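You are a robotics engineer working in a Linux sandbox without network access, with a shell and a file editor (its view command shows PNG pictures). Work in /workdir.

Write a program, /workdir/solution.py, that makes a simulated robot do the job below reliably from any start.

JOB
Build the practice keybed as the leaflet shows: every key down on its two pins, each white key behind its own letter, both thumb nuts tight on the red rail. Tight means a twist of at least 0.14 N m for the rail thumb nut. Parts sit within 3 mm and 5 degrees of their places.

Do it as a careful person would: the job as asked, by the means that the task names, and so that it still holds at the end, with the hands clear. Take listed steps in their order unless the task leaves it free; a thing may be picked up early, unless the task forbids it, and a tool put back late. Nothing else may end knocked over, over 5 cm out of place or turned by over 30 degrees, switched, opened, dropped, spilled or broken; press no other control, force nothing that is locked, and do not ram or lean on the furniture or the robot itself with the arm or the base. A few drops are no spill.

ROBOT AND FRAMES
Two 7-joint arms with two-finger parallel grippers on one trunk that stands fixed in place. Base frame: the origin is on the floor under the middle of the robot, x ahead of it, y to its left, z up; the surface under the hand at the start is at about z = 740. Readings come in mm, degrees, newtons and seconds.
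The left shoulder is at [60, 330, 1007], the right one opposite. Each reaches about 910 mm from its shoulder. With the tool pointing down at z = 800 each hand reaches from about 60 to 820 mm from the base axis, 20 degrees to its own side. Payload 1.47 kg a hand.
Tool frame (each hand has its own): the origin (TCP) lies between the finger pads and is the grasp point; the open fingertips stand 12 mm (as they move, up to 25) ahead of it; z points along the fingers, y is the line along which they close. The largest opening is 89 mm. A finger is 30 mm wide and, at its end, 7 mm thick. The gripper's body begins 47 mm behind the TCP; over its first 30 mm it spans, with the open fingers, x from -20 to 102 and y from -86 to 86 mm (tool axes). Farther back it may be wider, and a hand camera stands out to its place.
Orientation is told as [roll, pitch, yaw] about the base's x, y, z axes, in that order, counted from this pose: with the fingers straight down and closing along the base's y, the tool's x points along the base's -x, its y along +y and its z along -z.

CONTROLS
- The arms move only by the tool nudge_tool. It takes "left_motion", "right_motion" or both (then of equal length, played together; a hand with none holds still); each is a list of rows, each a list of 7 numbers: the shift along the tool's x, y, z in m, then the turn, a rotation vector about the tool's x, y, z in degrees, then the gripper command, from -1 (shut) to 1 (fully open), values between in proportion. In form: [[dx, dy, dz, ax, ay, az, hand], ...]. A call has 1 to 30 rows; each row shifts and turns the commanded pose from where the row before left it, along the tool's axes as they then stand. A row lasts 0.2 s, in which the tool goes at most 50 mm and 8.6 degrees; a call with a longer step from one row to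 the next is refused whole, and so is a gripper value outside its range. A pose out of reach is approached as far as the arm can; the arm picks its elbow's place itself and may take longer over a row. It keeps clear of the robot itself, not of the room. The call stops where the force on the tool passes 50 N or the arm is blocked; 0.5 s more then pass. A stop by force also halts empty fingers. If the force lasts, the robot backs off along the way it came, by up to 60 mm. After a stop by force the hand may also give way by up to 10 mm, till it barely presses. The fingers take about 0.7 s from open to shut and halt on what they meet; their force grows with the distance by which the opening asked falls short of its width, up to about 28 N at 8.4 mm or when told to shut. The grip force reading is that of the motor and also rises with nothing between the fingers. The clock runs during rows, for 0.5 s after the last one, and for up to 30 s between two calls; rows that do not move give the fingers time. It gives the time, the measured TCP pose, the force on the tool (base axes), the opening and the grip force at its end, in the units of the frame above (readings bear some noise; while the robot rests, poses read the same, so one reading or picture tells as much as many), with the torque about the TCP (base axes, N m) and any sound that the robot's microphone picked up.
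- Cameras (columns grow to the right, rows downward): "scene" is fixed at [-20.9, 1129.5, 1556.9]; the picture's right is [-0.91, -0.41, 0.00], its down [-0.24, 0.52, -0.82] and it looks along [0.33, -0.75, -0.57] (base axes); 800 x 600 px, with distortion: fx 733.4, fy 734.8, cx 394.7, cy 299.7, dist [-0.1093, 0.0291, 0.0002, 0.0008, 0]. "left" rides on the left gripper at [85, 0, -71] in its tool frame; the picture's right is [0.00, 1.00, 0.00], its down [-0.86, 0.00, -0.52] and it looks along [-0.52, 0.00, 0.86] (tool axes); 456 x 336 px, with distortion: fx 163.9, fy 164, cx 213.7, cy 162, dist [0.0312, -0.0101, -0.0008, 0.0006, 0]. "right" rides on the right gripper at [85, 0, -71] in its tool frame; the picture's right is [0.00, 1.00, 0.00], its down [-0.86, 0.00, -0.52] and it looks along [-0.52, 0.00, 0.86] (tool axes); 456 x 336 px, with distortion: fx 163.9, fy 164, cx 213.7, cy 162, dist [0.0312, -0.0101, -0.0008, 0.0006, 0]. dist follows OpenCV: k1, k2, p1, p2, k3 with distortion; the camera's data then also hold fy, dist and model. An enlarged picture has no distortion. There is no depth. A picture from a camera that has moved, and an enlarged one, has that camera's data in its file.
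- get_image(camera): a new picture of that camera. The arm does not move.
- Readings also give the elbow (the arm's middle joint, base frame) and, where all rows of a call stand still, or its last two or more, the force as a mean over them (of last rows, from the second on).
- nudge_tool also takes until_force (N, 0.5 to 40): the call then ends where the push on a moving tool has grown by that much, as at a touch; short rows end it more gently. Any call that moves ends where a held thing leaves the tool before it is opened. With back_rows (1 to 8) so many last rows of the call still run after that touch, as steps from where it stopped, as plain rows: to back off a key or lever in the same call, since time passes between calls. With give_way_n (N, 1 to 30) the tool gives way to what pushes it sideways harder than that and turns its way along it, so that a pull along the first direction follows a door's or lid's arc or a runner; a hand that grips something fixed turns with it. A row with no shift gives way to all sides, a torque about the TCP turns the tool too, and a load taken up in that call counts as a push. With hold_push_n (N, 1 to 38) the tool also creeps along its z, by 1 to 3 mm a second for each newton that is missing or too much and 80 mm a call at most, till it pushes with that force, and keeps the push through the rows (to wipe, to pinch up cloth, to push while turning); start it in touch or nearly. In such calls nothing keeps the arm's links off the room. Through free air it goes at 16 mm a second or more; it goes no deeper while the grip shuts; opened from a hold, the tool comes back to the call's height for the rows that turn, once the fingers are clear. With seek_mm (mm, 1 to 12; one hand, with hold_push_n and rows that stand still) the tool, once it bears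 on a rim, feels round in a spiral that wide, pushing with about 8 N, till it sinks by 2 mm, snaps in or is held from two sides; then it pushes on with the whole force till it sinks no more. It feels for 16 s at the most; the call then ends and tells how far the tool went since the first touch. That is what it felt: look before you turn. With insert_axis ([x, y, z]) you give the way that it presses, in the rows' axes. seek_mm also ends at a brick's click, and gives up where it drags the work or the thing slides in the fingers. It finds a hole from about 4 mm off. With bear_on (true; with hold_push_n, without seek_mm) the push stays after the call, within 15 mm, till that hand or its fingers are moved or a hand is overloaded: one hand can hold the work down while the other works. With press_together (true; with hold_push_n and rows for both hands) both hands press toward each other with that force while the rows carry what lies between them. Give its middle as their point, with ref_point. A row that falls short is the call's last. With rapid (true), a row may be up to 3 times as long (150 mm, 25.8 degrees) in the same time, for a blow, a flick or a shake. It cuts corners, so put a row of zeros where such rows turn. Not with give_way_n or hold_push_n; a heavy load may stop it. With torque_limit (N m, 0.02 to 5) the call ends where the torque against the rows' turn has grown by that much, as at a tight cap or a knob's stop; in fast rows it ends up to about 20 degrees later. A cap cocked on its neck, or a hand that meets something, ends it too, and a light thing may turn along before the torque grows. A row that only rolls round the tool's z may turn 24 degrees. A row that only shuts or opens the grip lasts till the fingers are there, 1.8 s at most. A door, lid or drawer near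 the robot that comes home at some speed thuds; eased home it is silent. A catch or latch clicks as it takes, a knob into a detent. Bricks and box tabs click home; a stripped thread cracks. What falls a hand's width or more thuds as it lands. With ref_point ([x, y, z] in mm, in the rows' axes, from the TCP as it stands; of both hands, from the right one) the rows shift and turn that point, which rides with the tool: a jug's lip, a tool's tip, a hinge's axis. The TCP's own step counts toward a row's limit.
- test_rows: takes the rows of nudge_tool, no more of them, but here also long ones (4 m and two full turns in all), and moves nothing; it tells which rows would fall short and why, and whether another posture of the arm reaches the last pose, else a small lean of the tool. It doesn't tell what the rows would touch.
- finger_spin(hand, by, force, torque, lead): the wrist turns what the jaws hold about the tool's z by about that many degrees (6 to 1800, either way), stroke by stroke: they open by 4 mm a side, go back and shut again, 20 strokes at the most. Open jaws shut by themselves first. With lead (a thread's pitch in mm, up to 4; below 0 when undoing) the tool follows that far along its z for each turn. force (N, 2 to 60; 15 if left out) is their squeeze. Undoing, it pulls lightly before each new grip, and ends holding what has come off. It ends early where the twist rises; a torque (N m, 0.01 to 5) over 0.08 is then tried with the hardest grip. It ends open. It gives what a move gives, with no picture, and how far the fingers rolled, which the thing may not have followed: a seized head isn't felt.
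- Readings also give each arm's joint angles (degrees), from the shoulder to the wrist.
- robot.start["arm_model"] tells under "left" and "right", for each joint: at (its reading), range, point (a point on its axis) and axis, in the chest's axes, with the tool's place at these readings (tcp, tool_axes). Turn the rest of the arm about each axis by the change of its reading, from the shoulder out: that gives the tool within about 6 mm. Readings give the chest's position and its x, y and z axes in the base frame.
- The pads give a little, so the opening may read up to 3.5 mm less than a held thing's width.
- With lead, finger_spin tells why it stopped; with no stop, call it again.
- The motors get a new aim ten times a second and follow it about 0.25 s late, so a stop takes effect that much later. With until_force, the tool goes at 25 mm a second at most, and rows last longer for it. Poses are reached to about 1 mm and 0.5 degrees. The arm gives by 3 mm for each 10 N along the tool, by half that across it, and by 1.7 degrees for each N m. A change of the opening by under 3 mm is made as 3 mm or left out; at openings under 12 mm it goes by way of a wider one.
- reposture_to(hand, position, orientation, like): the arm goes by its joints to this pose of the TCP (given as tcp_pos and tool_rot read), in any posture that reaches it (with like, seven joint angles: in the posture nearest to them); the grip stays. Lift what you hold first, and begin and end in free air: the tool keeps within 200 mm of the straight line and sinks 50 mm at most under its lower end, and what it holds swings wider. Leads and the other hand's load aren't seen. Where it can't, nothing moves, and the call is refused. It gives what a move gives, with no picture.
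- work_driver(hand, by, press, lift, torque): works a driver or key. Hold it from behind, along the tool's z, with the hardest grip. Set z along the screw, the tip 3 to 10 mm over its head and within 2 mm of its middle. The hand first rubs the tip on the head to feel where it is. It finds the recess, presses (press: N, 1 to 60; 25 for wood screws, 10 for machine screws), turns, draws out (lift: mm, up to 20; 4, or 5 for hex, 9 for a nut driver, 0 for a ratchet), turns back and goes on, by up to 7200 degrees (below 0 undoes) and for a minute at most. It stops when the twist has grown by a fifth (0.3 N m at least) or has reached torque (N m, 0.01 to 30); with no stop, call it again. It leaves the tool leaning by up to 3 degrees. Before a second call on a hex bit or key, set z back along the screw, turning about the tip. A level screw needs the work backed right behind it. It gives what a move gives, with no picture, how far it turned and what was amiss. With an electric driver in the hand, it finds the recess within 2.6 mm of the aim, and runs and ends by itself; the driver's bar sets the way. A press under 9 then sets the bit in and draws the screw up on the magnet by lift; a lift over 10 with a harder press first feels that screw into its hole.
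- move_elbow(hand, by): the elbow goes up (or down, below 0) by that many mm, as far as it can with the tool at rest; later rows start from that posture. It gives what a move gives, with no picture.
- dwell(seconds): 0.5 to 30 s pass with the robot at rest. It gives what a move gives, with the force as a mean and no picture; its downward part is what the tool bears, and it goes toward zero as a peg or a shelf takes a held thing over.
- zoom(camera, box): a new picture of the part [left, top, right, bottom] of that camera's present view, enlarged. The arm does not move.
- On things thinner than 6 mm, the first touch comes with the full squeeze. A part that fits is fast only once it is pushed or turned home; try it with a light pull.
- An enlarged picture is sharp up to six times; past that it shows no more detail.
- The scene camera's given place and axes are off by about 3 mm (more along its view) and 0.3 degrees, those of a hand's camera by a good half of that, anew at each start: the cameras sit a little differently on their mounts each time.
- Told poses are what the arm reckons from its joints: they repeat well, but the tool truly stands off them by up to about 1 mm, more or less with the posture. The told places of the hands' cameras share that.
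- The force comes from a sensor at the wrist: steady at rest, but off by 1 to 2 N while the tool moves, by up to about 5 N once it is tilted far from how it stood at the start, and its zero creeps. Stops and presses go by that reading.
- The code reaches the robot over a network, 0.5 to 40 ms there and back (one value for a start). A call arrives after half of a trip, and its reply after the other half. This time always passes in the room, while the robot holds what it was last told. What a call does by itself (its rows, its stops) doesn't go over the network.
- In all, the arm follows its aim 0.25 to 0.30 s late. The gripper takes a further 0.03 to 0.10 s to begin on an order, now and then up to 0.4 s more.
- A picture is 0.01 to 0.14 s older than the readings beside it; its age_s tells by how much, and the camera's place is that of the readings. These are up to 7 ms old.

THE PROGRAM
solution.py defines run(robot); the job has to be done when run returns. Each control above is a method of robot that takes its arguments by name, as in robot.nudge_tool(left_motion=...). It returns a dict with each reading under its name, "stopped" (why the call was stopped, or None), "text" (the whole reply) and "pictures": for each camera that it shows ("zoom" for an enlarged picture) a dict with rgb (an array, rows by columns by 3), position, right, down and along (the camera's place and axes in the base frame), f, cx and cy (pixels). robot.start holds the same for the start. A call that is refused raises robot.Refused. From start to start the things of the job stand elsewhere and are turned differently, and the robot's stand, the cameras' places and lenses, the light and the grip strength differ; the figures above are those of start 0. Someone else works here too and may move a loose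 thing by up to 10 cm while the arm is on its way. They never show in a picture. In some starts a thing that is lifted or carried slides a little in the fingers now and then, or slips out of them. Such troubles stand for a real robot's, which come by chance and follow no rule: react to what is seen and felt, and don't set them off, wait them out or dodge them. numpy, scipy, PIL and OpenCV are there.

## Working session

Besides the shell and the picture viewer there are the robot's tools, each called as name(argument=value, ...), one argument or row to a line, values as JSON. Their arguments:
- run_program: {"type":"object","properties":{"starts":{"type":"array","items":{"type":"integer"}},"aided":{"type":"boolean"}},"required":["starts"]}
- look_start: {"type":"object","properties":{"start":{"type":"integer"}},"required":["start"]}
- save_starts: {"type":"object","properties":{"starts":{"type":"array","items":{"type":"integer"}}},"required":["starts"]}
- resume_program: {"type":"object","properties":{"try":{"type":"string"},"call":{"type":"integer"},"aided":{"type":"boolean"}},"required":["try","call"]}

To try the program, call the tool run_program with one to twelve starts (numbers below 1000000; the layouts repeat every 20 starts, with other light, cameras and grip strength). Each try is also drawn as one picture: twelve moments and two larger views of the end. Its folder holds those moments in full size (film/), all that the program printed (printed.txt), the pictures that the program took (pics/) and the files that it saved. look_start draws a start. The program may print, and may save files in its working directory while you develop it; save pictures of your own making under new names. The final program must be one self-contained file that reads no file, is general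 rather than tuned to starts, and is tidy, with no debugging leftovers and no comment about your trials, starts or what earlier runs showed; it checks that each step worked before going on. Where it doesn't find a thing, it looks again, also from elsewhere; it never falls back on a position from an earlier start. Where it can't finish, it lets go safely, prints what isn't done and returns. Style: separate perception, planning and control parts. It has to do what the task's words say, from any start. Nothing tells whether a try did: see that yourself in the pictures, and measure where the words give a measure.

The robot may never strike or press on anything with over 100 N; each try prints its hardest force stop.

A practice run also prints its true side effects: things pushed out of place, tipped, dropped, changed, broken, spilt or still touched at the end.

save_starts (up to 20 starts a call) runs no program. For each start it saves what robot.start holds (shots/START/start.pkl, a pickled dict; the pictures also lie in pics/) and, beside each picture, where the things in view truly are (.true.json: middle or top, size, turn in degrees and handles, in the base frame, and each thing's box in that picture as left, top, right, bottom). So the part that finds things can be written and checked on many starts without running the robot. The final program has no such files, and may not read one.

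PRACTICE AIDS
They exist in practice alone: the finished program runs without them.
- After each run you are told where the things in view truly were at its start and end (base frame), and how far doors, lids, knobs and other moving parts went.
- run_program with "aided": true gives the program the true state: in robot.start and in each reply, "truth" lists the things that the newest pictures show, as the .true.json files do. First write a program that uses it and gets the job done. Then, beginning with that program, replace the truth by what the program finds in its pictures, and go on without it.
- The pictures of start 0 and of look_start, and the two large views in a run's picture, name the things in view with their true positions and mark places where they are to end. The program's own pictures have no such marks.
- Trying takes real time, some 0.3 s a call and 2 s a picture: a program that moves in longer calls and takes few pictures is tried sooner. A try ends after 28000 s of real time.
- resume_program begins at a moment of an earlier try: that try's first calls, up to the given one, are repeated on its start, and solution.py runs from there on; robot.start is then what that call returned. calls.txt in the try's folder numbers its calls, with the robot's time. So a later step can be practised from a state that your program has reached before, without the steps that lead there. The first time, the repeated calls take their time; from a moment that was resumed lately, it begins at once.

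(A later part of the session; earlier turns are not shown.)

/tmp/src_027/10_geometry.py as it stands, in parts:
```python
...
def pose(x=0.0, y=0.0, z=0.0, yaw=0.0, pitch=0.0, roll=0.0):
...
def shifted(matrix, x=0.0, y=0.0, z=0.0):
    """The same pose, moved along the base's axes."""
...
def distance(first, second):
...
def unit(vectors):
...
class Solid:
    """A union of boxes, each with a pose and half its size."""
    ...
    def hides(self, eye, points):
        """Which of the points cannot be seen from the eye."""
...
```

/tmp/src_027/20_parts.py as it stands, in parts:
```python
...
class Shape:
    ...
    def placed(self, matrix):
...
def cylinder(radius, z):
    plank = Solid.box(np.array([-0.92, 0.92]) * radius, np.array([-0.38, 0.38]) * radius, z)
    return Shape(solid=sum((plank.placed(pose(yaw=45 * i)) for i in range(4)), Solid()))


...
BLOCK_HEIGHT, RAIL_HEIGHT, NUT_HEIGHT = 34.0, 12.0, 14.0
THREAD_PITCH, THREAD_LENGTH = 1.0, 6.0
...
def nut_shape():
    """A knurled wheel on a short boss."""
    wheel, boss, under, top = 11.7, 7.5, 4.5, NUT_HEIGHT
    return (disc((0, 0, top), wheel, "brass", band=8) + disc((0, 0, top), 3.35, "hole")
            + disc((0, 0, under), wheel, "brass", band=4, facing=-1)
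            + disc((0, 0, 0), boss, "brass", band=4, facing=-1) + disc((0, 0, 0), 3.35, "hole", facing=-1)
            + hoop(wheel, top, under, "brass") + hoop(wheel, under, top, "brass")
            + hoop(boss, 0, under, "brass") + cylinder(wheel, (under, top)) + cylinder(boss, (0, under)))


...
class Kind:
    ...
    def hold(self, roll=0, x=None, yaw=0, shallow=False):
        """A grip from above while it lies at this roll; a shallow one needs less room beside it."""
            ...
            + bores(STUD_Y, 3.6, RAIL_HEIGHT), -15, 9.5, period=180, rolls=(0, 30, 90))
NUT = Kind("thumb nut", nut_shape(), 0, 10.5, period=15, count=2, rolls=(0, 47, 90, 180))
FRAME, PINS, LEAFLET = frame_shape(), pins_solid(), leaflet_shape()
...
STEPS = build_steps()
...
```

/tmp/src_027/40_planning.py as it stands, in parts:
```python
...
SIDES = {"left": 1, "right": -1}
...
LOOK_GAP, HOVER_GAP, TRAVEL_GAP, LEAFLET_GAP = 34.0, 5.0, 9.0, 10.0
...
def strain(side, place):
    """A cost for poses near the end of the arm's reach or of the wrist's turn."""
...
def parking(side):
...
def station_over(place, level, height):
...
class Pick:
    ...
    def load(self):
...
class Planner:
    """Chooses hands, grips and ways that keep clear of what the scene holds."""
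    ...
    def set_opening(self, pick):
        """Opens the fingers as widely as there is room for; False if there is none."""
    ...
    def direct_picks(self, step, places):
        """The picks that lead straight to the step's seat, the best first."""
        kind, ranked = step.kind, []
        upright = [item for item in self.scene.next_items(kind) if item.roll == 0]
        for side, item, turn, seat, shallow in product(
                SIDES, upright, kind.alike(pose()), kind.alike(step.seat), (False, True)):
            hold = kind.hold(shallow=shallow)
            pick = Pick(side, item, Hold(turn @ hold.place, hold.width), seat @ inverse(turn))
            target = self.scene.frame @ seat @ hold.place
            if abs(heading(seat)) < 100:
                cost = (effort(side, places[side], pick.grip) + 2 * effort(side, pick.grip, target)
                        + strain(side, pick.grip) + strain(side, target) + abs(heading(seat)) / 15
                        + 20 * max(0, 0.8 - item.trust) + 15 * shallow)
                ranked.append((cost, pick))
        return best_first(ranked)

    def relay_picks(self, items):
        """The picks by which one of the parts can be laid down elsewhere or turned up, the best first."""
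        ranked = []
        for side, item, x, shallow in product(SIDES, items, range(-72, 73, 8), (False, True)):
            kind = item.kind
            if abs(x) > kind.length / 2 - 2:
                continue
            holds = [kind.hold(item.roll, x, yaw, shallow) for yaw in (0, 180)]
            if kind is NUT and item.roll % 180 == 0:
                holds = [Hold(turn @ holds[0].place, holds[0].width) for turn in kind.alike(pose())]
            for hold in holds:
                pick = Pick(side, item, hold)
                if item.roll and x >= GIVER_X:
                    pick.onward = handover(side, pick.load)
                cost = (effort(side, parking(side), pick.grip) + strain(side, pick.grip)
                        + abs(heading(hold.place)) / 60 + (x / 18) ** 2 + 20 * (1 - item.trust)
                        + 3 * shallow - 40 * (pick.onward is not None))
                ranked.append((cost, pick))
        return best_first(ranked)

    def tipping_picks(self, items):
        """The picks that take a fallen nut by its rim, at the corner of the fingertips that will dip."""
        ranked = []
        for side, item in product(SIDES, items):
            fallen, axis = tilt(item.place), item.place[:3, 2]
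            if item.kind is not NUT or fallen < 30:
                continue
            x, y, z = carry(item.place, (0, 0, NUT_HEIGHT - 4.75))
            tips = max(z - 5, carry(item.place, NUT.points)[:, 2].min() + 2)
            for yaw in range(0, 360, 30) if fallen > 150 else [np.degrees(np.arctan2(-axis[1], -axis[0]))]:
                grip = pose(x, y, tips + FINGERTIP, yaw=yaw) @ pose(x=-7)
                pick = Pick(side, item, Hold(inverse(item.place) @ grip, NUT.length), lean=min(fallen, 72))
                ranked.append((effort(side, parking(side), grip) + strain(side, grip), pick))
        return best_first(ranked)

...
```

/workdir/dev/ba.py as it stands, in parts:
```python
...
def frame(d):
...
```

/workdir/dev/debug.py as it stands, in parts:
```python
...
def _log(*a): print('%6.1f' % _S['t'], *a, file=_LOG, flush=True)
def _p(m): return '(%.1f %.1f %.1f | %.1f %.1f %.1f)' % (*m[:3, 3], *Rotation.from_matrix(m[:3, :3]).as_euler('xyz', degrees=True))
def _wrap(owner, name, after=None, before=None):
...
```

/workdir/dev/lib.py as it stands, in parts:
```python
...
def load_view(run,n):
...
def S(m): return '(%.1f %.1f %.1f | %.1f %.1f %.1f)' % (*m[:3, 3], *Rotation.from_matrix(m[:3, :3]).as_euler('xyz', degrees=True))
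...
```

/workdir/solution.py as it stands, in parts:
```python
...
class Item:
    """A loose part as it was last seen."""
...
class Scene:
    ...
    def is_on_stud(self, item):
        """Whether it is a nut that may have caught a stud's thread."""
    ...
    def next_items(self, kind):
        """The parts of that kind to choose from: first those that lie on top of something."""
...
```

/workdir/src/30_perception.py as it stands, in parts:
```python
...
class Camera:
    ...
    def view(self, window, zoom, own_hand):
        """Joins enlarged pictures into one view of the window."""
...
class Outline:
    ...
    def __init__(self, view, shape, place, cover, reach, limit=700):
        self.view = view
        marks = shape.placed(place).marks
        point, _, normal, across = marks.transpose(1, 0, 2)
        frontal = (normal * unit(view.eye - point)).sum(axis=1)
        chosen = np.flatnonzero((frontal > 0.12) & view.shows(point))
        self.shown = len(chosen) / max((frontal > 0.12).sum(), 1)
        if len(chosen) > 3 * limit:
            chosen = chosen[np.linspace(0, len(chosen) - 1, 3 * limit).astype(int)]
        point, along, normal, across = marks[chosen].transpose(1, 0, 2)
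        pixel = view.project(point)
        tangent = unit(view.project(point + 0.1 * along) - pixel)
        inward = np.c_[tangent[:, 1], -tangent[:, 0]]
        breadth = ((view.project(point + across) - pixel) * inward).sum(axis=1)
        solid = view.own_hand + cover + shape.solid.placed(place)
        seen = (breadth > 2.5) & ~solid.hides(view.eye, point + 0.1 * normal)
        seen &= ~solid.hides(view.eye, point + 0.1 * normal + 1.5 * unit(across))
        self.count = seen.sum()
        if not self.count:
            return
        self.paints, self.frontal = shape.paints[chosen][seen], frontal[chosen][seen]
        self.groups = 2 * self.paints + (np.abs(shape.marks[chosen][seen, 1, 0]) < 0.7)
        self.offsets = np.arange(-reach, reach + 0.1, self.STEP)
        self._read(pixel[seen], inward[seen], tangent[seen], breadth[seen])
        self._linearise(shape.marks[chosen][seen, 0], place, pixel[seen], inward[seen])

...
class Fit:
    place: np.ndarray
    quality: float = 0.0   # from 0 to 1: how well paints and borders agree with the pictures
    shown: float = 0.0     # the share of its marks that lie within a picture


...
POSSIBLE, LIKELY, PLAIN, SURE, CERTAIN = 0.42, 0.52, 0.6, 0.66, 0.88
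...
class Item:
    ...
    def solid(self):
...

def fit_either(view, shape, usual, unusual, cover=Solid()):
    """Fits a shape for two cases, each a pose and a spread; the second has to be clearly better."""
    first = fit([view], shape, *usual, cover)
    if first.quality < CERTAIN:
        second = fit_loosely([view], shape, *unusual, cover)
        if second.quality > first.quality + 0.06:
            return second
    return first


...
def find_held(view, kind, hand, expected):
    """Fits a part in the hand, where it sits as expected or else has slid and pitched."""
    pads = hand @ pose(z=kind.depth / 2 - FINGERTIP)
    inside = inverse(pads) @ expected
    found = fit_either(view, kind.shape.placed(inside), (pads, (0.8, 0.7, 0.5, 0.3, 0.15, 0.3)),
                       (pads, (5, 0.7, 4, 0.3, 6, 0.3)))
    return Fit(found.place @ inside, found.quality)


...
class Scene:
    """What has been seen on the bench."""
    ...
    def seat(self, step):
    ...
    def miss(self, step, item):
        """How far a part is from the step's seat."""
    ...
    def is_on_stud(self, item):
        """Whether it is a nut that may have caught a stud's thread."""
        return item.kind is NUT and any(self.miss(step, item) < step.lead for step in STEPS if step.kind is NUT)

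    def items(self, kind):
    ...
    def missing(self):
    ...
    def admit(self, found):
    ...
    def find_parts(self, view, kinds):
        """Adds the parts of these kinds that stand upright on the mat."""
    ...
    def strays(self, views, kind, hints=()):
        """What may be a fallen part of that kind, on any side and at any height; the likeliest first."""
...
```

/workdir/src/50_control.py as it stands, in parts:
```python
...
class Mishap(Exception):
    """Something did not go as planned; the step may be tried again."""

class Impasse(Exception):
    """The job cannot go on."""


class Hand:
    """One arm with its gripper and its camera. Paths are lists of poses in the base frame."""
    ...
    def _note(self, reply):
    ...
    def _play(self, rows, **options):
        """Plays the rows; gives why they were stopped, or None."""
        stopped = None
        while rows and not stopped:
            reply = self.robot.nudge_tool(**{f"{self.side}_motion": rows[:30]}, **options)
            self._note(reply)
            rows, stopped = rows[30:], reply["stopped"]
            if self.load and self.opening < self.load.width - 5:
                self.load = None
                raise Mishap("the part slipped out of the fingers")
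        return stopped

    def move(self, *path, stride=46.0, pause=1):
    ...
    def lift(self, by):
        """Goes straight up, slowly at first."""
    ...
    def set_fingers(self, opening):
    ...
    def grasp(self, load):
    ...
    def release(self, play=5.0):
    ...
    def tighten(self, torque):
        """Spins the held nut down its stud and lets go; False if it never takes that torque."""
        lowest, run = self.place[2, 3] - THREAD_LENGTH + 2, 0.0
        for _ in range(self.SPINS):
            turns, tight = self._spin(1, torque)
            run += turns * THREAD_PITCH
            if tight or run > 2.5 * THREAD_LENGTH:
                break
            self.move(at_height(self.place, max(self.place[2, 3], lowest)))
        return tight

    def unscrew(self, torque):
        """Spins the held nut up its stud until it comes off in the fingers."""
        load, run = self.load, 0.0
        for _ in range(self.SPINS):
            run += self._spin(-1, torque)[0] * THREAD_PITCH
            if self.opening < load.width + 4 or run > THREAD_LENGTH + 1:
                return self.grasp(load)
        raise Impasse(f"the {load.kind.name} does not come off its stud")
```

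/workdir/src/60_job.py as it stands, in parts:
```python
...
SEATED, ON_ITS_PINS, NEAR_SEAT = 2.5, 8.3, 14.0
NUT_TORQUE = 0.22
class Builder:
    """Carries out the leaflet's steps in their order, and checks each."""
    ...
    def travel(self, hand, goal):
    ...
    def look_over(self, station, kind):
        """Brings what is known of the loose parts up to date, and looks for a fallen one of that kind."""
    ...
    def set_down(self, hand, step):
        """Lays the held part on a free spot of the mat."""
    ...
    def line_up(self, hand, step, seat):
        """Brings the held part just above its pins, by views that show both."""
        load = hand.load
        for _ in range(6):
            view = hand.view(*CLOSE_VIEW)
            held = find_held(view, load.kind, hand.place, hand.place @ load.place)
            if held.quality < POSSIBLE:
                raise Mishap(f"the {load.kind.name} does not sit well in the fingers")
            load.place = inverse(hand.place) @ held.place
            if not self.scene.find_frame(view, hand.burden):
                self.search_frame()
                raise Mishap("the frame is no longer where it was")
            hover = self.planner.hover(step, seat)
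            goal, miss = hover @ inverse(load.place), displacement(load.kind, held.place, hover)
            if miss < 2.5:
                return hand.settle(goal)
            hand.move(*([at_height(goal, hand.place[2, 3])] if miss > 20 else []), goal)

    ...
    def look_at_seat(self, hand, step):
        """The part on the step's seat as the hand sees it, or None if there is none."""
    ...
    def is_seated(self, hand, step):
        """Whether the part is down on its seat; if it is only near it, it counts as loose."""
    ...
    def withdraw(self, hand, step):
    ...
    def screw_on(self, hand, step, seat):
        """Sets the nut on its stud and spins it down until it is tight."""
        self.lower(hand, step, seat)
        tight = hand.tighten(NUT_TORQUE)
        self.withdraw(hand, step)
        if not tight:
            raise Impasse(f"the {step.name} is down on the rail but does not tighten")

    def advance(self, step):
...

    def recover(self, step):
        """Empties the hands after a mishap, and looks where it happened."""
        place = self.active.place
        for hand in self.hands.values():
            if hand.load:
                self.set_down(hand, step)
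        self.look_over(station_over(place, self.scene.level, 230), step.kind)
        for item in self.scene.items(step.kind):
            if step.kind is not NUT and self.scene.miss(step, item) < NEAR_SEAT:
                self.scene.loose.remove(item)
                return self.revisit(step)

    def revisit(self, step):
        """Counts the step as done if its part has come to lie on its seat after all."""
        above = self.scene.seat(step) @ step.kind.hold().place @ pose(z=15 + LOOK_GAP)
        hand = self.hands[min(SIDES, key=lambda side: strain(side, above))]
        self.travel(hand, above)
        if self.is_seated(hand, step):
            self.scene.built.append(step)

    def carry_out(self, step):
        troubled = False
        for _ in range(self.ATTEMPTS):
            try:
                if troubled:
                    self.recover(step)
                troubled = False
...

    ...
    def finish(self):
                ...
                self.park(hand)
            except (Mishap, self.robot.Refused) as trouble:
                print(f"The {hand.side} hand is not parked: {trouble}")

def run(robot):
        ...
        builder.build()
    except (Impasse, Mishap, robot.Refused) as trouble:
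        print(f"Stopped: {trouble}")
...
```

```bash
cd /workdir && cat > /tmp/ed.py <<'EOF'
def edit(p,*pairs):
    s=open(p).read()
    for a,b in pairs:
        assert s.count(a)==1,(p,a,s.count(a))
        s=s.replace(a,b)
    open(p,'w').write(s)
EOF
python3 - <<'EOF'
exec(open('/tmp/ed.py').read())
edit('src/20_parts.py',
 ("wheel, boss, under, top = 11.7, 7.5, 4.5, NUT_HEIGHT","wheel, boss, under, top = 11.4, 7.5, 4.0, NUT_HEIGHT"),
 ("pose(yaw=45 * i)) for i in range(4))","pose(yaw=22.5 + 45 * i)) for i in range(4))"),
 ("rolls=(0, 47, 90, 180)","rolls=(0, 46, 90, 180)"))
edit('src/40_planning.py',("NUT_HEIGHT - 4.75","NUT_HEIGHT - 5"))
edit('src/30_perception.py',
 ("def fit_either(view, shape, usual, unusual, cover=Solid()):","def fit_either(view, shape, usual, unusual, cover=Solid(), margin=0.06):"),
 ("second.quality > first.quality + 0.06","second.quality > first.quality + margin"),
 ("(pads, (5, 0.7, 4, 0.3, 6, 0.3)))","(pads, (5, 0.7, 4, 0.3, 6, 0.3)), margin=0.12 if kind is NUT else 0.06)"),
 ('''        solid = view.own_hand + cover + shape.solid.placed(place)
        seen = (breadth > 2.5) & ~solid.hides(view.eye, point + 0.1 * normal)
        seen &= ~solid.hides(view.eye, point + 0.1 * normal + 1.5 * unit(across))
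        self.count = seen.sum()
        if not self.count:
            return
''','''
        def hidden(solid):
            return (solid.hides(view.eye, point + 0.1 * normal)
                    | solid.hides(view.eye, point + 0.1 * normal + 1.5 * unit(across)))

        exposed = (breadth > 2.5) & ~hidden(view.own_hand + shape.solid.placed(place))
        seen = exposed & ~hidden(cover)
        self.count = seen.sum()
        if not self.count:
            return
        self.shown *= min(1.0, 2 * self.count / exposed.sum())
'''),
 ("# the share of its marks that lie within a picture","# the share of its marks within a picture; less if most of them are covered"))
edit('src/50_control.py',
 ('''class Impasse(Exception):
    """The job cannot go on."""


''',''),
 ('''"""Spins the held nut down its stud and lets go; False if it never takes that torque."""''','''"""Spins the held nut down and lets go; False unless it runs its whole thread and gets tight."""'''),
 ("        return tight\n","        return tight and run > THREAD_LENGTH - 1.5\n"),
 ('''            if self.opening < load.width + 4 or run > THREAD_LENGTH + 1:
''','''            if self.opening < load.width + 4 or run > THREAD_LENGTH + 2:
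'''),
 ("raise Impasse(","raise Mishap("))
edit('src/60_job.py',
 ('''        tight = hand.tighten(NUT_TORQUE)
        self.withdraw(hand, step)
        if not tight:
            raise Impasse(f"the {step.name} is down on the rail but does not tighten")
''','''        load = hand.load
        if not hand.tighten(NUT_TORQUE):
            hand.grasp(load)
            hand.unscrew(2 * NUT_TORQUE)
            hand.lift(20)
            raise Mishap(f"the {step.name} does not run down its thread and tighten")
        self.withdraw(hand, step)
'''),
 ("raise Impasse(","raise Mishap("),("(Impasse, Mishap,","(Mishap,"))
EOF
cat > /tmp/n9.py <<'EOF'
exec(open('/workdir/dev/lib.py').read())
print(NUT.length,NUT.hold().width)
def scene():
    sc=Scene(); sc.frame=pose(462.5,124.6,751.5); sc.built=list(STEPS[:17]); sc.leaflet=LEAFLET.solid.placed(sc.frame@pose(x=131))
    sc.mat=Delaunay(np.array([[295,-200],[295,467],[595,411],[560,502],[595,-105],[560,-273]],float)); return sc
F=lambda r:[(round(float(i.trust),2),S(i.place)) for i in r[:2]]
for n,m in ((16,17),(19,0),(20,21),(23,0),(27,28),(29,0),(31,32),(34,0),(35,36)):
    sc=scene(); v=load_view('028_start12',n); sc.find_parts(v,[NUT]); print(n,'upright',F(sc.loose))
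    if NUT in sc.missing():
        r=sc.strays([v],NUT); print('    strays',F(r),flush=True)
        if m and r: print('    stereo',F(sc.strays([load_view('028_start12',m),v],NUT,r[:1])))
EOF
time python3 /tmp/n9.py
```

```text
22.69486633196789 22.694866331967894
16 upright [(0.57, '(570.5 15.4 751.5 | 0.0 0.0 9.0)')]
    strays [(0.88, '(578.9 15.9 763.0 | 90.0 -0.0 -85.8)')]
    stereo []
19 upright []
    strays []
20 upright []
    strays [(0.88, '(574.3 39.2 763.0 | 90.0 0.0 -65.0)'), (0.78, '(557.8 30.1 762.8 | 90.0 -0.0 31.8)')]
    stereo []
23 upright [(0.57, '(590.5 -14.5 751.5 | -0.0 0.0 5.9)')]
    strays [(0.88, '(554.2 4.6 792.5 | -3.1 -1.1 6.0)')]
27 upright [(0.61, '(590.4 -14.7 751.4 | -0.0 0.0 6.0)')]
    strays [(0.88, '(553.0 5.0 793.2 | -4.1 -2.6 6.1)')]
    stereo [(0.76, '(562.4 14.5 781.6 | 82.6 -2.1 -111.0)')]
29 upright [(0.54, '(562.2 19.7 751.5 | 0.0 0.0 12.0)')]
    strays [(0.82, '(555.2 19.1 762.7 | 90.0 -0.0 27.0)')]
31 upright [(0.53, '(560.0 14.7 751.5 | -0.0 0.0 12.0)')]
    strays [(0.84, '(553.3 13.7 762.8 | 90.0 0.0 123.0)')]
    stereo []
34 upright [(0.61, '(590.5 -14.4 751.4 | -0.0 0.0 6.1)')]
    strays [(0.91, '(553.9 4.2 792.3 | 0.0 -0.0 6.0)')]
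35 upright []
    strays []
real	2m16.916s
user	2m15.377s
sys	0m0.345s
```

```bash
cd /workdir && python3 - <<'EOF'
exec(open('/tmp/ed.py').read())
s=open('src/60_job.py').read()
a=s.index('    def recover(self'); b=s.index('    def carry_out(')
s=s[:a]+'''    def recover(self, step):
        """Empties the hands after a mishap, and looks where it happened."""
        scene, place = self.scene, self.active.place
        for hand in self.hands.values():
            if hand.load:
                self.set_down(hand, step)
        if step.kind is NUT and NUT in scene.missing() and distance(place, scene.seat(step)) < 120:
            seen = self.look_at_seat(self.hand_above(step), step)
            scene.admit([seen] if seen and seen.trust > SURE else [])
        if any(map(scene.is_on_stud, scene.loose)):
            return
        self.look_over(station_over(place, scene.level, 230), step.kind)
        near = [item for item in scene.items(step.kind) if scene.miss(step, item) < NEAR_SEAT]
        if near and step.kind is not NUT:
            scene.loose.remove(near[0])
            if self.is_seated(self.hand_above(step), step):
                scene.built.append(step)

    def hand_above(self, step):
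        """Brings a hand to where it has a close view of the step's seat."""
        above = self.scene.seat(step) @ step.kind.hold().place @ pose(z=15 + LOOK_GAP)
        hand = self.hands[min(SIDES, key=lambda side: strain(side, above))]
        self.travel(hand, above)
        return hand

'''+s[b:]
open('src/60_job.py','w').write(s)
edit('src/30_perception.py',
 ('''        return item.kind is NUT and any(self.miss(step, item) < step.lead for step in STEPS if step.kind is NUT)
''','''        return any(item.kind is step.kind is NUT and self.miss(step, item) < step.lead for step in STEPS)
'''))
EOF
cat > dev/x_undo.py <<'EOF'

_R = {'n': 0}
def _mat(r, s): s.mat = Delaunay(np.array([[295,-200],[295,467],[595,411],[560,502],[595,-105],[560,-273]], float))
_wrap(Scene, 'note_mat', _mat)
_wrap(Hand, '_spin', lambda r, h, *a: _log(' spin', r, 'opening %.1f' % h.opening, _p(h.place), h.joints))
Builder.ATTEMPTS = 25
_line_up = Builder.line_up
def _l(b, h, step, seat):
    _line_up(b, h, step, seat)
    _R['n'] += 1
    if _R['n'] in (1, 3, 4):
        if _R['n'] > 1: h.move(shifted(h.place, *{3: (-2, 2, 3), 4: (3, -3, 6)}[_R['n']]))
        h.release(play=14); h.set_fingers(0 if False else 40)
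        _log('INJECT drop', _p(h.place)); raise Mishap('injected drop')
    if _R['n'] > 4: raise b.robot.Refused('test over')
Builder.line_up = _l
def _t(h, torque):
    h.load = None; h._note(h.robot.finger_spin(hand=h.side, by=400, lead=1.0, torque=torque)); h.asked = h.opening
    return False
Hand.tighten = _t
EOF
dev/mk.sh 16 99 dev/x_undo.py
```

```text
(no output)
```

resume_program(
  try="017_start12",
  call=418,
  aided=true,
)

```text
start 12: the program ran to its end; ended at 848 s after 200 calls; force stops 0; side effects: none; picture: runs/029_start12/film.png
truly, at the start (base frame, mm): key frame middle [463.0, 125.0, 788.0], turned -90.0 degrees; low c piano key middle [360.0, 355.0, 761.0], turned -94.0 degrees; d piano key middle [332.0, -202.0, 761.0], turned 93.0 degrees; e piano key middle [360.0, -49.0, 761.0], turned -93.0 degrees; f piano key middle [533.0, -105.0, 761.0], turned -86.0 degrees; g piano key middle [360.0, 299.0, 761.0], turned -90.0 degrees; a piano key middle [533.0, 355.0, 761.0], turned -94.0 degrees; b piano key middle [360.0, 467.0, 761.0], turned -89.0 degrees; high c piano key middle [360.0, -161.0, 761.0], turned -91.0 degrees; sharp piano key middle [533.0, 299.0, 766.0], turned -89.0 degrees; sharp piano key middle [360.0, 411.0, 766.0], turned -88.0 degrees; sharp piano key middle [533.0, 411.0, 766.0], turned -91.0 degrees; sharp piano key middle [360.0, -105.0, 766.0], turned -90.0 degrees; sharp piano key middle [533.0, -49.0, 766.0], turned -89.0 degrees; cheek block middle [528.0, 502.0, 769.0], turned 10.0 degrees; cheek block middle [568.0, -273.0, 766.0], turned 52.0 degrees
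truly, at the end (base frame, mm): key frame middle [463.0, 125.0, 788.0], turned -90.0 degrees; low c piano key middle [472.0, 208.0, 785.0], turned -90.0 degrees; d piano key middle [473.0, 184.0, 785.0], turned -90.0 degrees; e piano key middle [473.0, 161.0, 785.0], turned -90.0 degrees; f piano key middle [473.0, 137.0, 785.0], turned -90.0 degrees; g piano key middle [474.0, 114.0, 785.0], turned -90.0 degrees; a piano key middle [473.0, 91.0, 785.0], turned -90.0 degrees; b piano key middle [473.0, 67.0, 785.0], turned -90.0 degrees; high c piano key middle [473.0, 43.0, 785.0], turned -89.0 degrees; sharp piano key middle [497.0, 198.0, 790.0], turned -90.0 degrees; sharp piano key middle [497.0, 102.0, 790.0], turned -90.0 degrees; sharp piano key middle [498.0, 75.0, 790.0], turned -90.0 degrees; sharp piano key middle [497.0, 129.0, 790.0], turned -90.0 degrees; sharp piano key middle [497.0, 170.0, 790.0], turned -90.0 degrees; cheek block middle [472.0, 234.0, 786.0], turned -90.0 degrees; cheek block middle [473.0, 17.0, 786.0], turned 90.0 degrees
left thumb nut: injected drop
left thumb nut: injected drop
left thumb nut: injected drop
Stopped: test over
Not done: left thumb nut, right thumb nut
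```

```bash
cd /workdir; R=$(ls -d runs/*/ | tail -1); cut -c1-190 $R/log.txt | grep -v "frame True\|settled\|grasp 2" | sed -n 9,90p
```

```text
 516.2 == left thumb nut  (call 31, real 72)
 528.8  pick left direct (499.5 -160.8 780.8 | 0.0 -0.0 -0.0) open 41
 533.3  v7 item True 0.97 (501.2 -161.5 752.5 | -0.0 -0.0 -0.0) from (499.5 -160.8 752.3 | 0.0 -0.0 -0.0)
 536.9  probe left 0.0 (501.1 -161.0 780.7 | -0.1 0.3 0.1) [0.1, 0.0, 0.2] #39
 543.0  v8 held 0.82 (532.6 232.6 836.0 | 0.0 -0.3 0.0) diff (0.1 -0.4 -0.1 | 0.0 0.0 0.0)
 545.0  v9 held 0.81 (533.1 232.4 828.9 | 0.3 0.4 -0.5) diff (0.2 0.1 0.0 | -0.0 0.0 0.0)
 554.5 INJECT drop (532.4 232.5 858.9 | 0.5 0.0 0.0)
 554.5 MISHAP injected drop #57
 556.1  v10 seated 0.91 (-1.3 0.2 7.2 | 1.0 -1.8 -0.0) d7.8
 556.1 == left thumb nut  (call 61, real 130)
 556.1  pick left direct (530.3 232.7 850.7 | 1.1 -1.7 -0.1) open 41
 558.6  v11 item True 0.89 (530.7 233.0 822.6 | 1.2 -1.8 -0.1) from (531.2 233.2 822.2 | 1.1 -1.7 -0.1)
 562.3  probe left 0.0 (529.8 232.6 850.3 | 1.3 -2.2 -0.0) [0.1, 0.2, 0.1] #68
 594.6   #70 finger_spin ['fingers rolled: -339.0', 'strokes: 4', 'stopped: the twist at the wrist rose to the torque asked for']
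 594.6  spin (0.9416666666666667, True) opening 33.9 (529.4 233.7 852.3 | -0.2 2.3 -161.6) [48.9, 11.9, -37.6, 126.1, 8.7, 42.8, 24.2]
 630.6   #71 finger_spin ['fingers rolled: -360.0', 'strokes: 5', 'stopped: it has come off its thread and is still held']
 630.6  spin (1.0, False) opening 23.5 (528.9 233.6 858.3 | 1.1 -2.2 -1.4) [71.7, 18.1, -61.7, 125.4, 20.3, 45.6, 175.9]
 644.7  v12 held 0.64 (532.0 232.1 834.4 | 0.2 -0.2 0.2) diff (-1.8 -0.5 -0.8 | 0.0 -0.0 0.0)
 646.4  v13 held 0.69 (531.1 232.8 830.3 | 0.0 0.3 -0.3) diff (-0.0 0.3 -0.1 | -0.0 0.0 -0.0)
 652.8  probe left 9.2 (533.0 234.0 857.3 | 0.2 -0.2 -0.3) [0.3, 0.1, 0.3] #87
 653.9  v14 held 0.75 (531.2 233.6 829.7 | 0.2 -0.2 -0.3) diff (-0.2 -0.3 -0.1 | -0.0 0.0 0.0)
 657.5   #93 nudge_tool ['heard: thud']
 658.8 INJECT drop (531.8 235.6 861.9 | 0.0 0.3 0.2)
 658.8 MISHAP injected drop #94
 660.0  v15 seated 0.03 (-0.1 0.0 -0.0 | -0.0 -0.0 -0.0) d0.1
 662.2  v16 parts False thumb nut 0.96 (562.8 -161.4 752.3 | 0.0 -0.0 -0.0); thumb nut 0.69 (580.0 300.1 751.9 | -0.0 0.0 12.0) missing []
 662.2 == left thumb nut  (call 104, real 353)
 662.2  pick left direct (562.8 -161.4 780.8 | 0.0 -0.0 -0.0) open 41
 667.1  v17 item True 0.92 (565.7 -161.4 752.1 | -0.0 -0.0 -0.0) from (562.8 -161.4 752.3 | 0.0 -0.0 -0.0)
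 670.6  probe left 0.0 (565.7 -161.1 780.3 | 0.1 0.0 -0.3) [0.1, -0.3, 0.1] #111
 676.7  v18 held 0.87 (531.6 233.5 832.8 | 0.1 0.0 0.2) diff (-0.0 -0.2 -0.0 | 0.0 0.0 0.0)
 678.5  v19 held 0.83 (531.5 233.4 830.0 | 0.1 0.0 0.1) diff (-0.3 0.2 -0.1 | -0.0 0.0 -0.0)
 681.9 INJECT drop (534.8 230.2 864.0 | 0.1 0.0 0.1)
 681.9 MISHAP injected drop #123
 683.1  v20 seated 0.05 (-0.0 0.0 -0.0 | -0.0 -0.0 -0.0) d0.0
 685.3  v21 item True 0.68 (580.0 300.0 751.6 | -0.0 0.0 12.0) from (580.0 300.1 751.9 | -0.0 0.0 12.0)
 685.3  v21 parts False thumb nut 0.68 (580.0 300.0 751.6 | -0.0 0.0 12.0) missing ['thumb nut']
 685.3  v[21] strays 0.98 (570.9 248.2 763.0 | 90.0 0.0 -170.5)
 696.7  v[22, 21] strays 0.92 (572.1 248.6 762.8 | 90.0 -0.0 -171.7)
 696.7 == left thumb nut  (call 139, real 429)
 696.7  pick left RELAY (571.1 255.5 788.6 | -0.0 0.0 8.3) open 32
 717.0  v23 item True 0.82 (572.2 249.0 762.9 | 90.0 -0.0 -172.1) from (572.1 248.6 762.8 | 90.0 -0.0 -171.7)
 720.4  probe left 0.0 (571.3 255.5 789.6 | 0.0 -0.3 7.8) [0.2, 0.0, 0.2] #146
 721.6  grasp 13.9 of 14.0 [0.1, 0.0, 0.4] #147
 752.1  probe left 4.7 (502.2 321.9 789.5 | 0.1 0.2 0.0) [0.0, -0.6, -0.2] #151
 754.6 == left thumb nut  (call 153, real 532)
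 754.6  pick left TIP72 (502.3 330.4 783.0 | 0.0 0.0 -89.8) open 41
 769.0  v24 item True 0.90 (500.4 313.9 763.0 | 90.0 0.0 -179.7) from (502.4 314.4 763.0 | 90.0 0.0 -179.8)
 772.5  probe left 0.0 (500.7 329.9 783.3 | -0.2 -0.2 -89.7) [0.1, -0.2, 0.0] #161
 791.0  probe left 0.0 (442.8 347.2 782.4 | 0.1 72.3 90.5) [0.0, -0.8, 0.0] #167
 799.0  v25 parts False thumb nut 0.93 (442.8 332.9 751.6 | 0.0 -0.0 9.0); thumb nut 0.79 (580.4 299.1 751.6 | 0.0 0.0 0.0) missing []
 799.0 == left thumb nut  (call 175, real 596)
 799.0  pick left direct (442.8 332.9 780.1 | 0.0 -0.0 9.0) open 41
 802.3  v26 item True 0.92 (443.4 333.3 751.8 | -0.0 -0.0 9.0) from (442.8 332.9 751.6 | 0.0 -0.0 9.0)
 806.0  probe left 0.0 (443.3 333.6 781.1 | -0.3 0.1 9.2) [0.0, -0.1, -0.3] #182
 810.9  v27 held 0.80 (530.8 233.1 834.2 | 0.4 -0.3 0.5) diff (-0.7 -0.2 -0.2 | 0.0 -0.0 -0.0)
 812.9  v28 held 0.85 (531.8 232.6 829.5 | 0.2 0.2 -0.0) diff (-0.9 0.0 -0.3 | -0.0 0.0 -0.0)
 842.1  probe left 4.5 (504.9 323.0 781.0 | 0.1 0.1 0.1) [0.2, -0.2, 0.3] #197
 847.8 end, real 674 {'get_image': (2, 2), 'nudge_tool': (96, 229), 'zoom': (70, 63), 'test_rows': (30, 98), 'finger_spin': (2, 158)}
```

```bash
cd /workdir && python3 - <<'EOF'
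exec(open('/tmp/ed.py').read())
edit('src/40_planning.py',
 ("        upright = [item for item in self.scene.next_items(kind) if item.roll == 0]\n",
  "        upright = [item for item in self.scene.next_items(kind)\n                   if item.roll == 0 and not self.scene.is_on_stud(item)]\n"),
 ("            if abs(x) > kind.length / 2 - 2:\n","            if abs(x) > (0 if self.scene.is_on_stud(item) else kind.length / 2 - 2):\n"))
EOF
dev/mk.sh final; awk 'length>110 {print FILENAME": "FNR": "length}' src/*.py; grep -n "#" solution.py | grep -v "=====" | cut -c1-170; grep -n "open(\|truth\|pickle\|import " solution.py; sed -n '/def screw_on/,/def advance/p;/def take(/,/def close_in/p' src/60_job.py; sed -n '/def _spin/,$p' src/50_control.py
python3 - <<'EOF'
exec(open('/workdir/dev/lib.py').read())
sc=Scene(); sc.frame=pose(463,125,752); sc.built=list(STEPS[:16]); sc.leaflet=LEAFLET.solid.placed(sc.frame@pose(x=131))
p=Planner(sc); it=Item(NUT,sc.seat(STEPS[16])@pose(z=7),.9); sc.loose=[it]
print(sc.is_on_stud(it),p.direct_picks(STEPS[16],{s:parking(s) for s in SIDES}),p.tipping_picks([it]),[(q.side,S(q.grip),p.set_opening(q)) for q in p.relay_picks([it])[:3]])
EOF
```

```text
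18:# Geometry
130:# The things: their shapes, and their seats as the leaflet shows them
133:# Paints: a stretch of chroma (log red/green, log green/blue), its width, and log lightness.
274:# The thirteen tails: five share the width of C to E, seven that of F to B, and high C has its own.
359:    place: np.ndarray    # the hand's pose in the part's axes
360:    width: float         # between the fingers
369:    depth: float         # how far the fingertips reach down from the top
370:    period: float = 360  # the turn about its upright after which it looks the same
372:    rolls: tuple = (0, 30, 90, 180, 270, 330)    # the ways in which it may come to lie
404:    lead: float          # how far above the seat the part meets its first pin or stud
405:    floor: float         # the height on the frame down to which there is room for the fingertips
421:        # A key whose tail abuts the one before is held by its top: a finger lands on that one.
469:# Perception
672:    quality: float = 0.0   # from 0 to 1: how well paints and borders agree with the pictures
673:    shown: float = 0.0     # the share of its marks within a picture; less if most of them are covered
915:        self.built = []   # the steps that are done
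916:        self.loose = []   # the parts that are still to be fitted
917:        self.mat = None   # the region that is known to be mat
1098:# Planning
1104:GIVER_X, TAKER_X = 32.0, -28.0    # where along a part the two hands hold it when it is handed over
1188:    place: np.ndarray    # the part's pose in the hand's axes
1202:    seat: np.ndarray = None   # in the frame's axes, if the part goes straight there
1203:    onward: Hold = None       # the other hand's grip, if the part is handed over to be turned up
1204:    lean: float = 0.0         # of the hand when it lets go, if the part is tipped over to be turned up
1390:# Control
1536:# The job
1558:    # ---- Getting about ----
1592:    # ---- Looking ----
1645:    # ---- Taking and laying down ----
1717:                # An early touch on several spots means that the part hangs lower than was thought.
1755:    # ---- Fitting ----
1850:    # ---- Putting things right ----
7:from dataclasses import dataclass
8:from itertools import pairwise, product
10:import cv2
11:import numpy as np
12:from scipy.ndimage import maximum_filter1d, minimum_filter1d
13:from scipy.spatial import Delaunay
14:from scipy.spatial.transform import Rotation
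    def take(self, pick):
        hand, item = self.hands[pick.side], pick.item
        hand.asked = pick.opening
        self.travel(hand, shifted(pick.grip, z=LOOK_GAP + item.kind.depth))
        expected = item.place
        if not self.scene.refresh(hand.view(*CLOSE_VIEW), item, either_way_up=item.kind is NUT):
            raise Mishap(f"the {item.kind.name} is no longer where it was")
        if displacement(item.kind, expected, item.place) > 20:
            raise Mishap(f"the {item.kind.name} does not lie as was thought")
        self.scene.loose.remove(item)
        try:
            self.close_in(hand, pick)
            if self.scene.is_on_stud(item):
                hand.unscrew(2 * NUT_TORQUE)
            hand.lift(20)
        except Mishap:
            self.failed_grips.append(pick.grip)
            raise
        self.failed_grips.clear()

    def close_in(self, hand, pick):
    def screw_on(self, hand, step, seat):
        """Sets the nut on its stud and spins it down until it is tight."""
        self.lower(hand, step, seat)
        load = hand.load
        if not hand.tighten(NUT_TORQUE):
            hand.grasp(load)
            hand.unscrew(2 * NUT_TORQUE)
            hand.lift(20)
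            raise Mishap(f"the {step.name} does not run down its thread and tighten")
        self.withdraw(hand, step)

    def advance(self, step):
    def _spin(self, direction, torque):
        """Turns a nut along its thread for a while; gives the turns, and whether the torque was reached."""
        self.load = None
        reply = self.robot.finger_spin(hand=self.side, by=1200 * direction, lead=THREAD_PITCH * direction,
                                       torque=torque)
        self._note(reply)
        self.asked = self.opening
        return abs(reply["fingers rolled"]) / 360, "torque asked for" in (reply["stopped"] or "")

    def tighten(self, torque):
        """Spins the held nut down and lets go; False unless it runs its whole thread and gets tight."""
        lowest, run = self.place[2, 3] - THREAD_LENGTH + 2, 0.0
        for _ in range(self.SPINS):
            turns, tight = self._spin(1, torque)
            run += turns * THREAD_PITCH
            if tight or run > 2.5 * THREAD_LENGTH:
                break
            self.move(at_height(self.place, max(self.place[2, 3], lowest)))
        return tight and run > THREAD_LENGTH - 1.5

    def unscrew(self, torque):
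        """Spins the held nut up its stud until it comes off in the fingers."""
        load, run = self.load, 0.0
        for _ in range(self.SPINS):
            run += self._spin(-1, torque)[0] * THREAD_PITCH
            if self.opening < load.width + 4 or run > THREAD_LENGTH + 2:
                return self.grasp(load)
        raise Mishap(f"the {load.kind.name} does not come off its stud")
True [] [] [('left', '(531.5 233.5 850.5 | 0.0 0.0 0.0)', True), ('left', '(531.5 233.5 850.5 | 0.0 0.0 45.0)', True), ('left', '(531.5 233.5 850.5 | 0.0 0.0 90.0)', True)]
```

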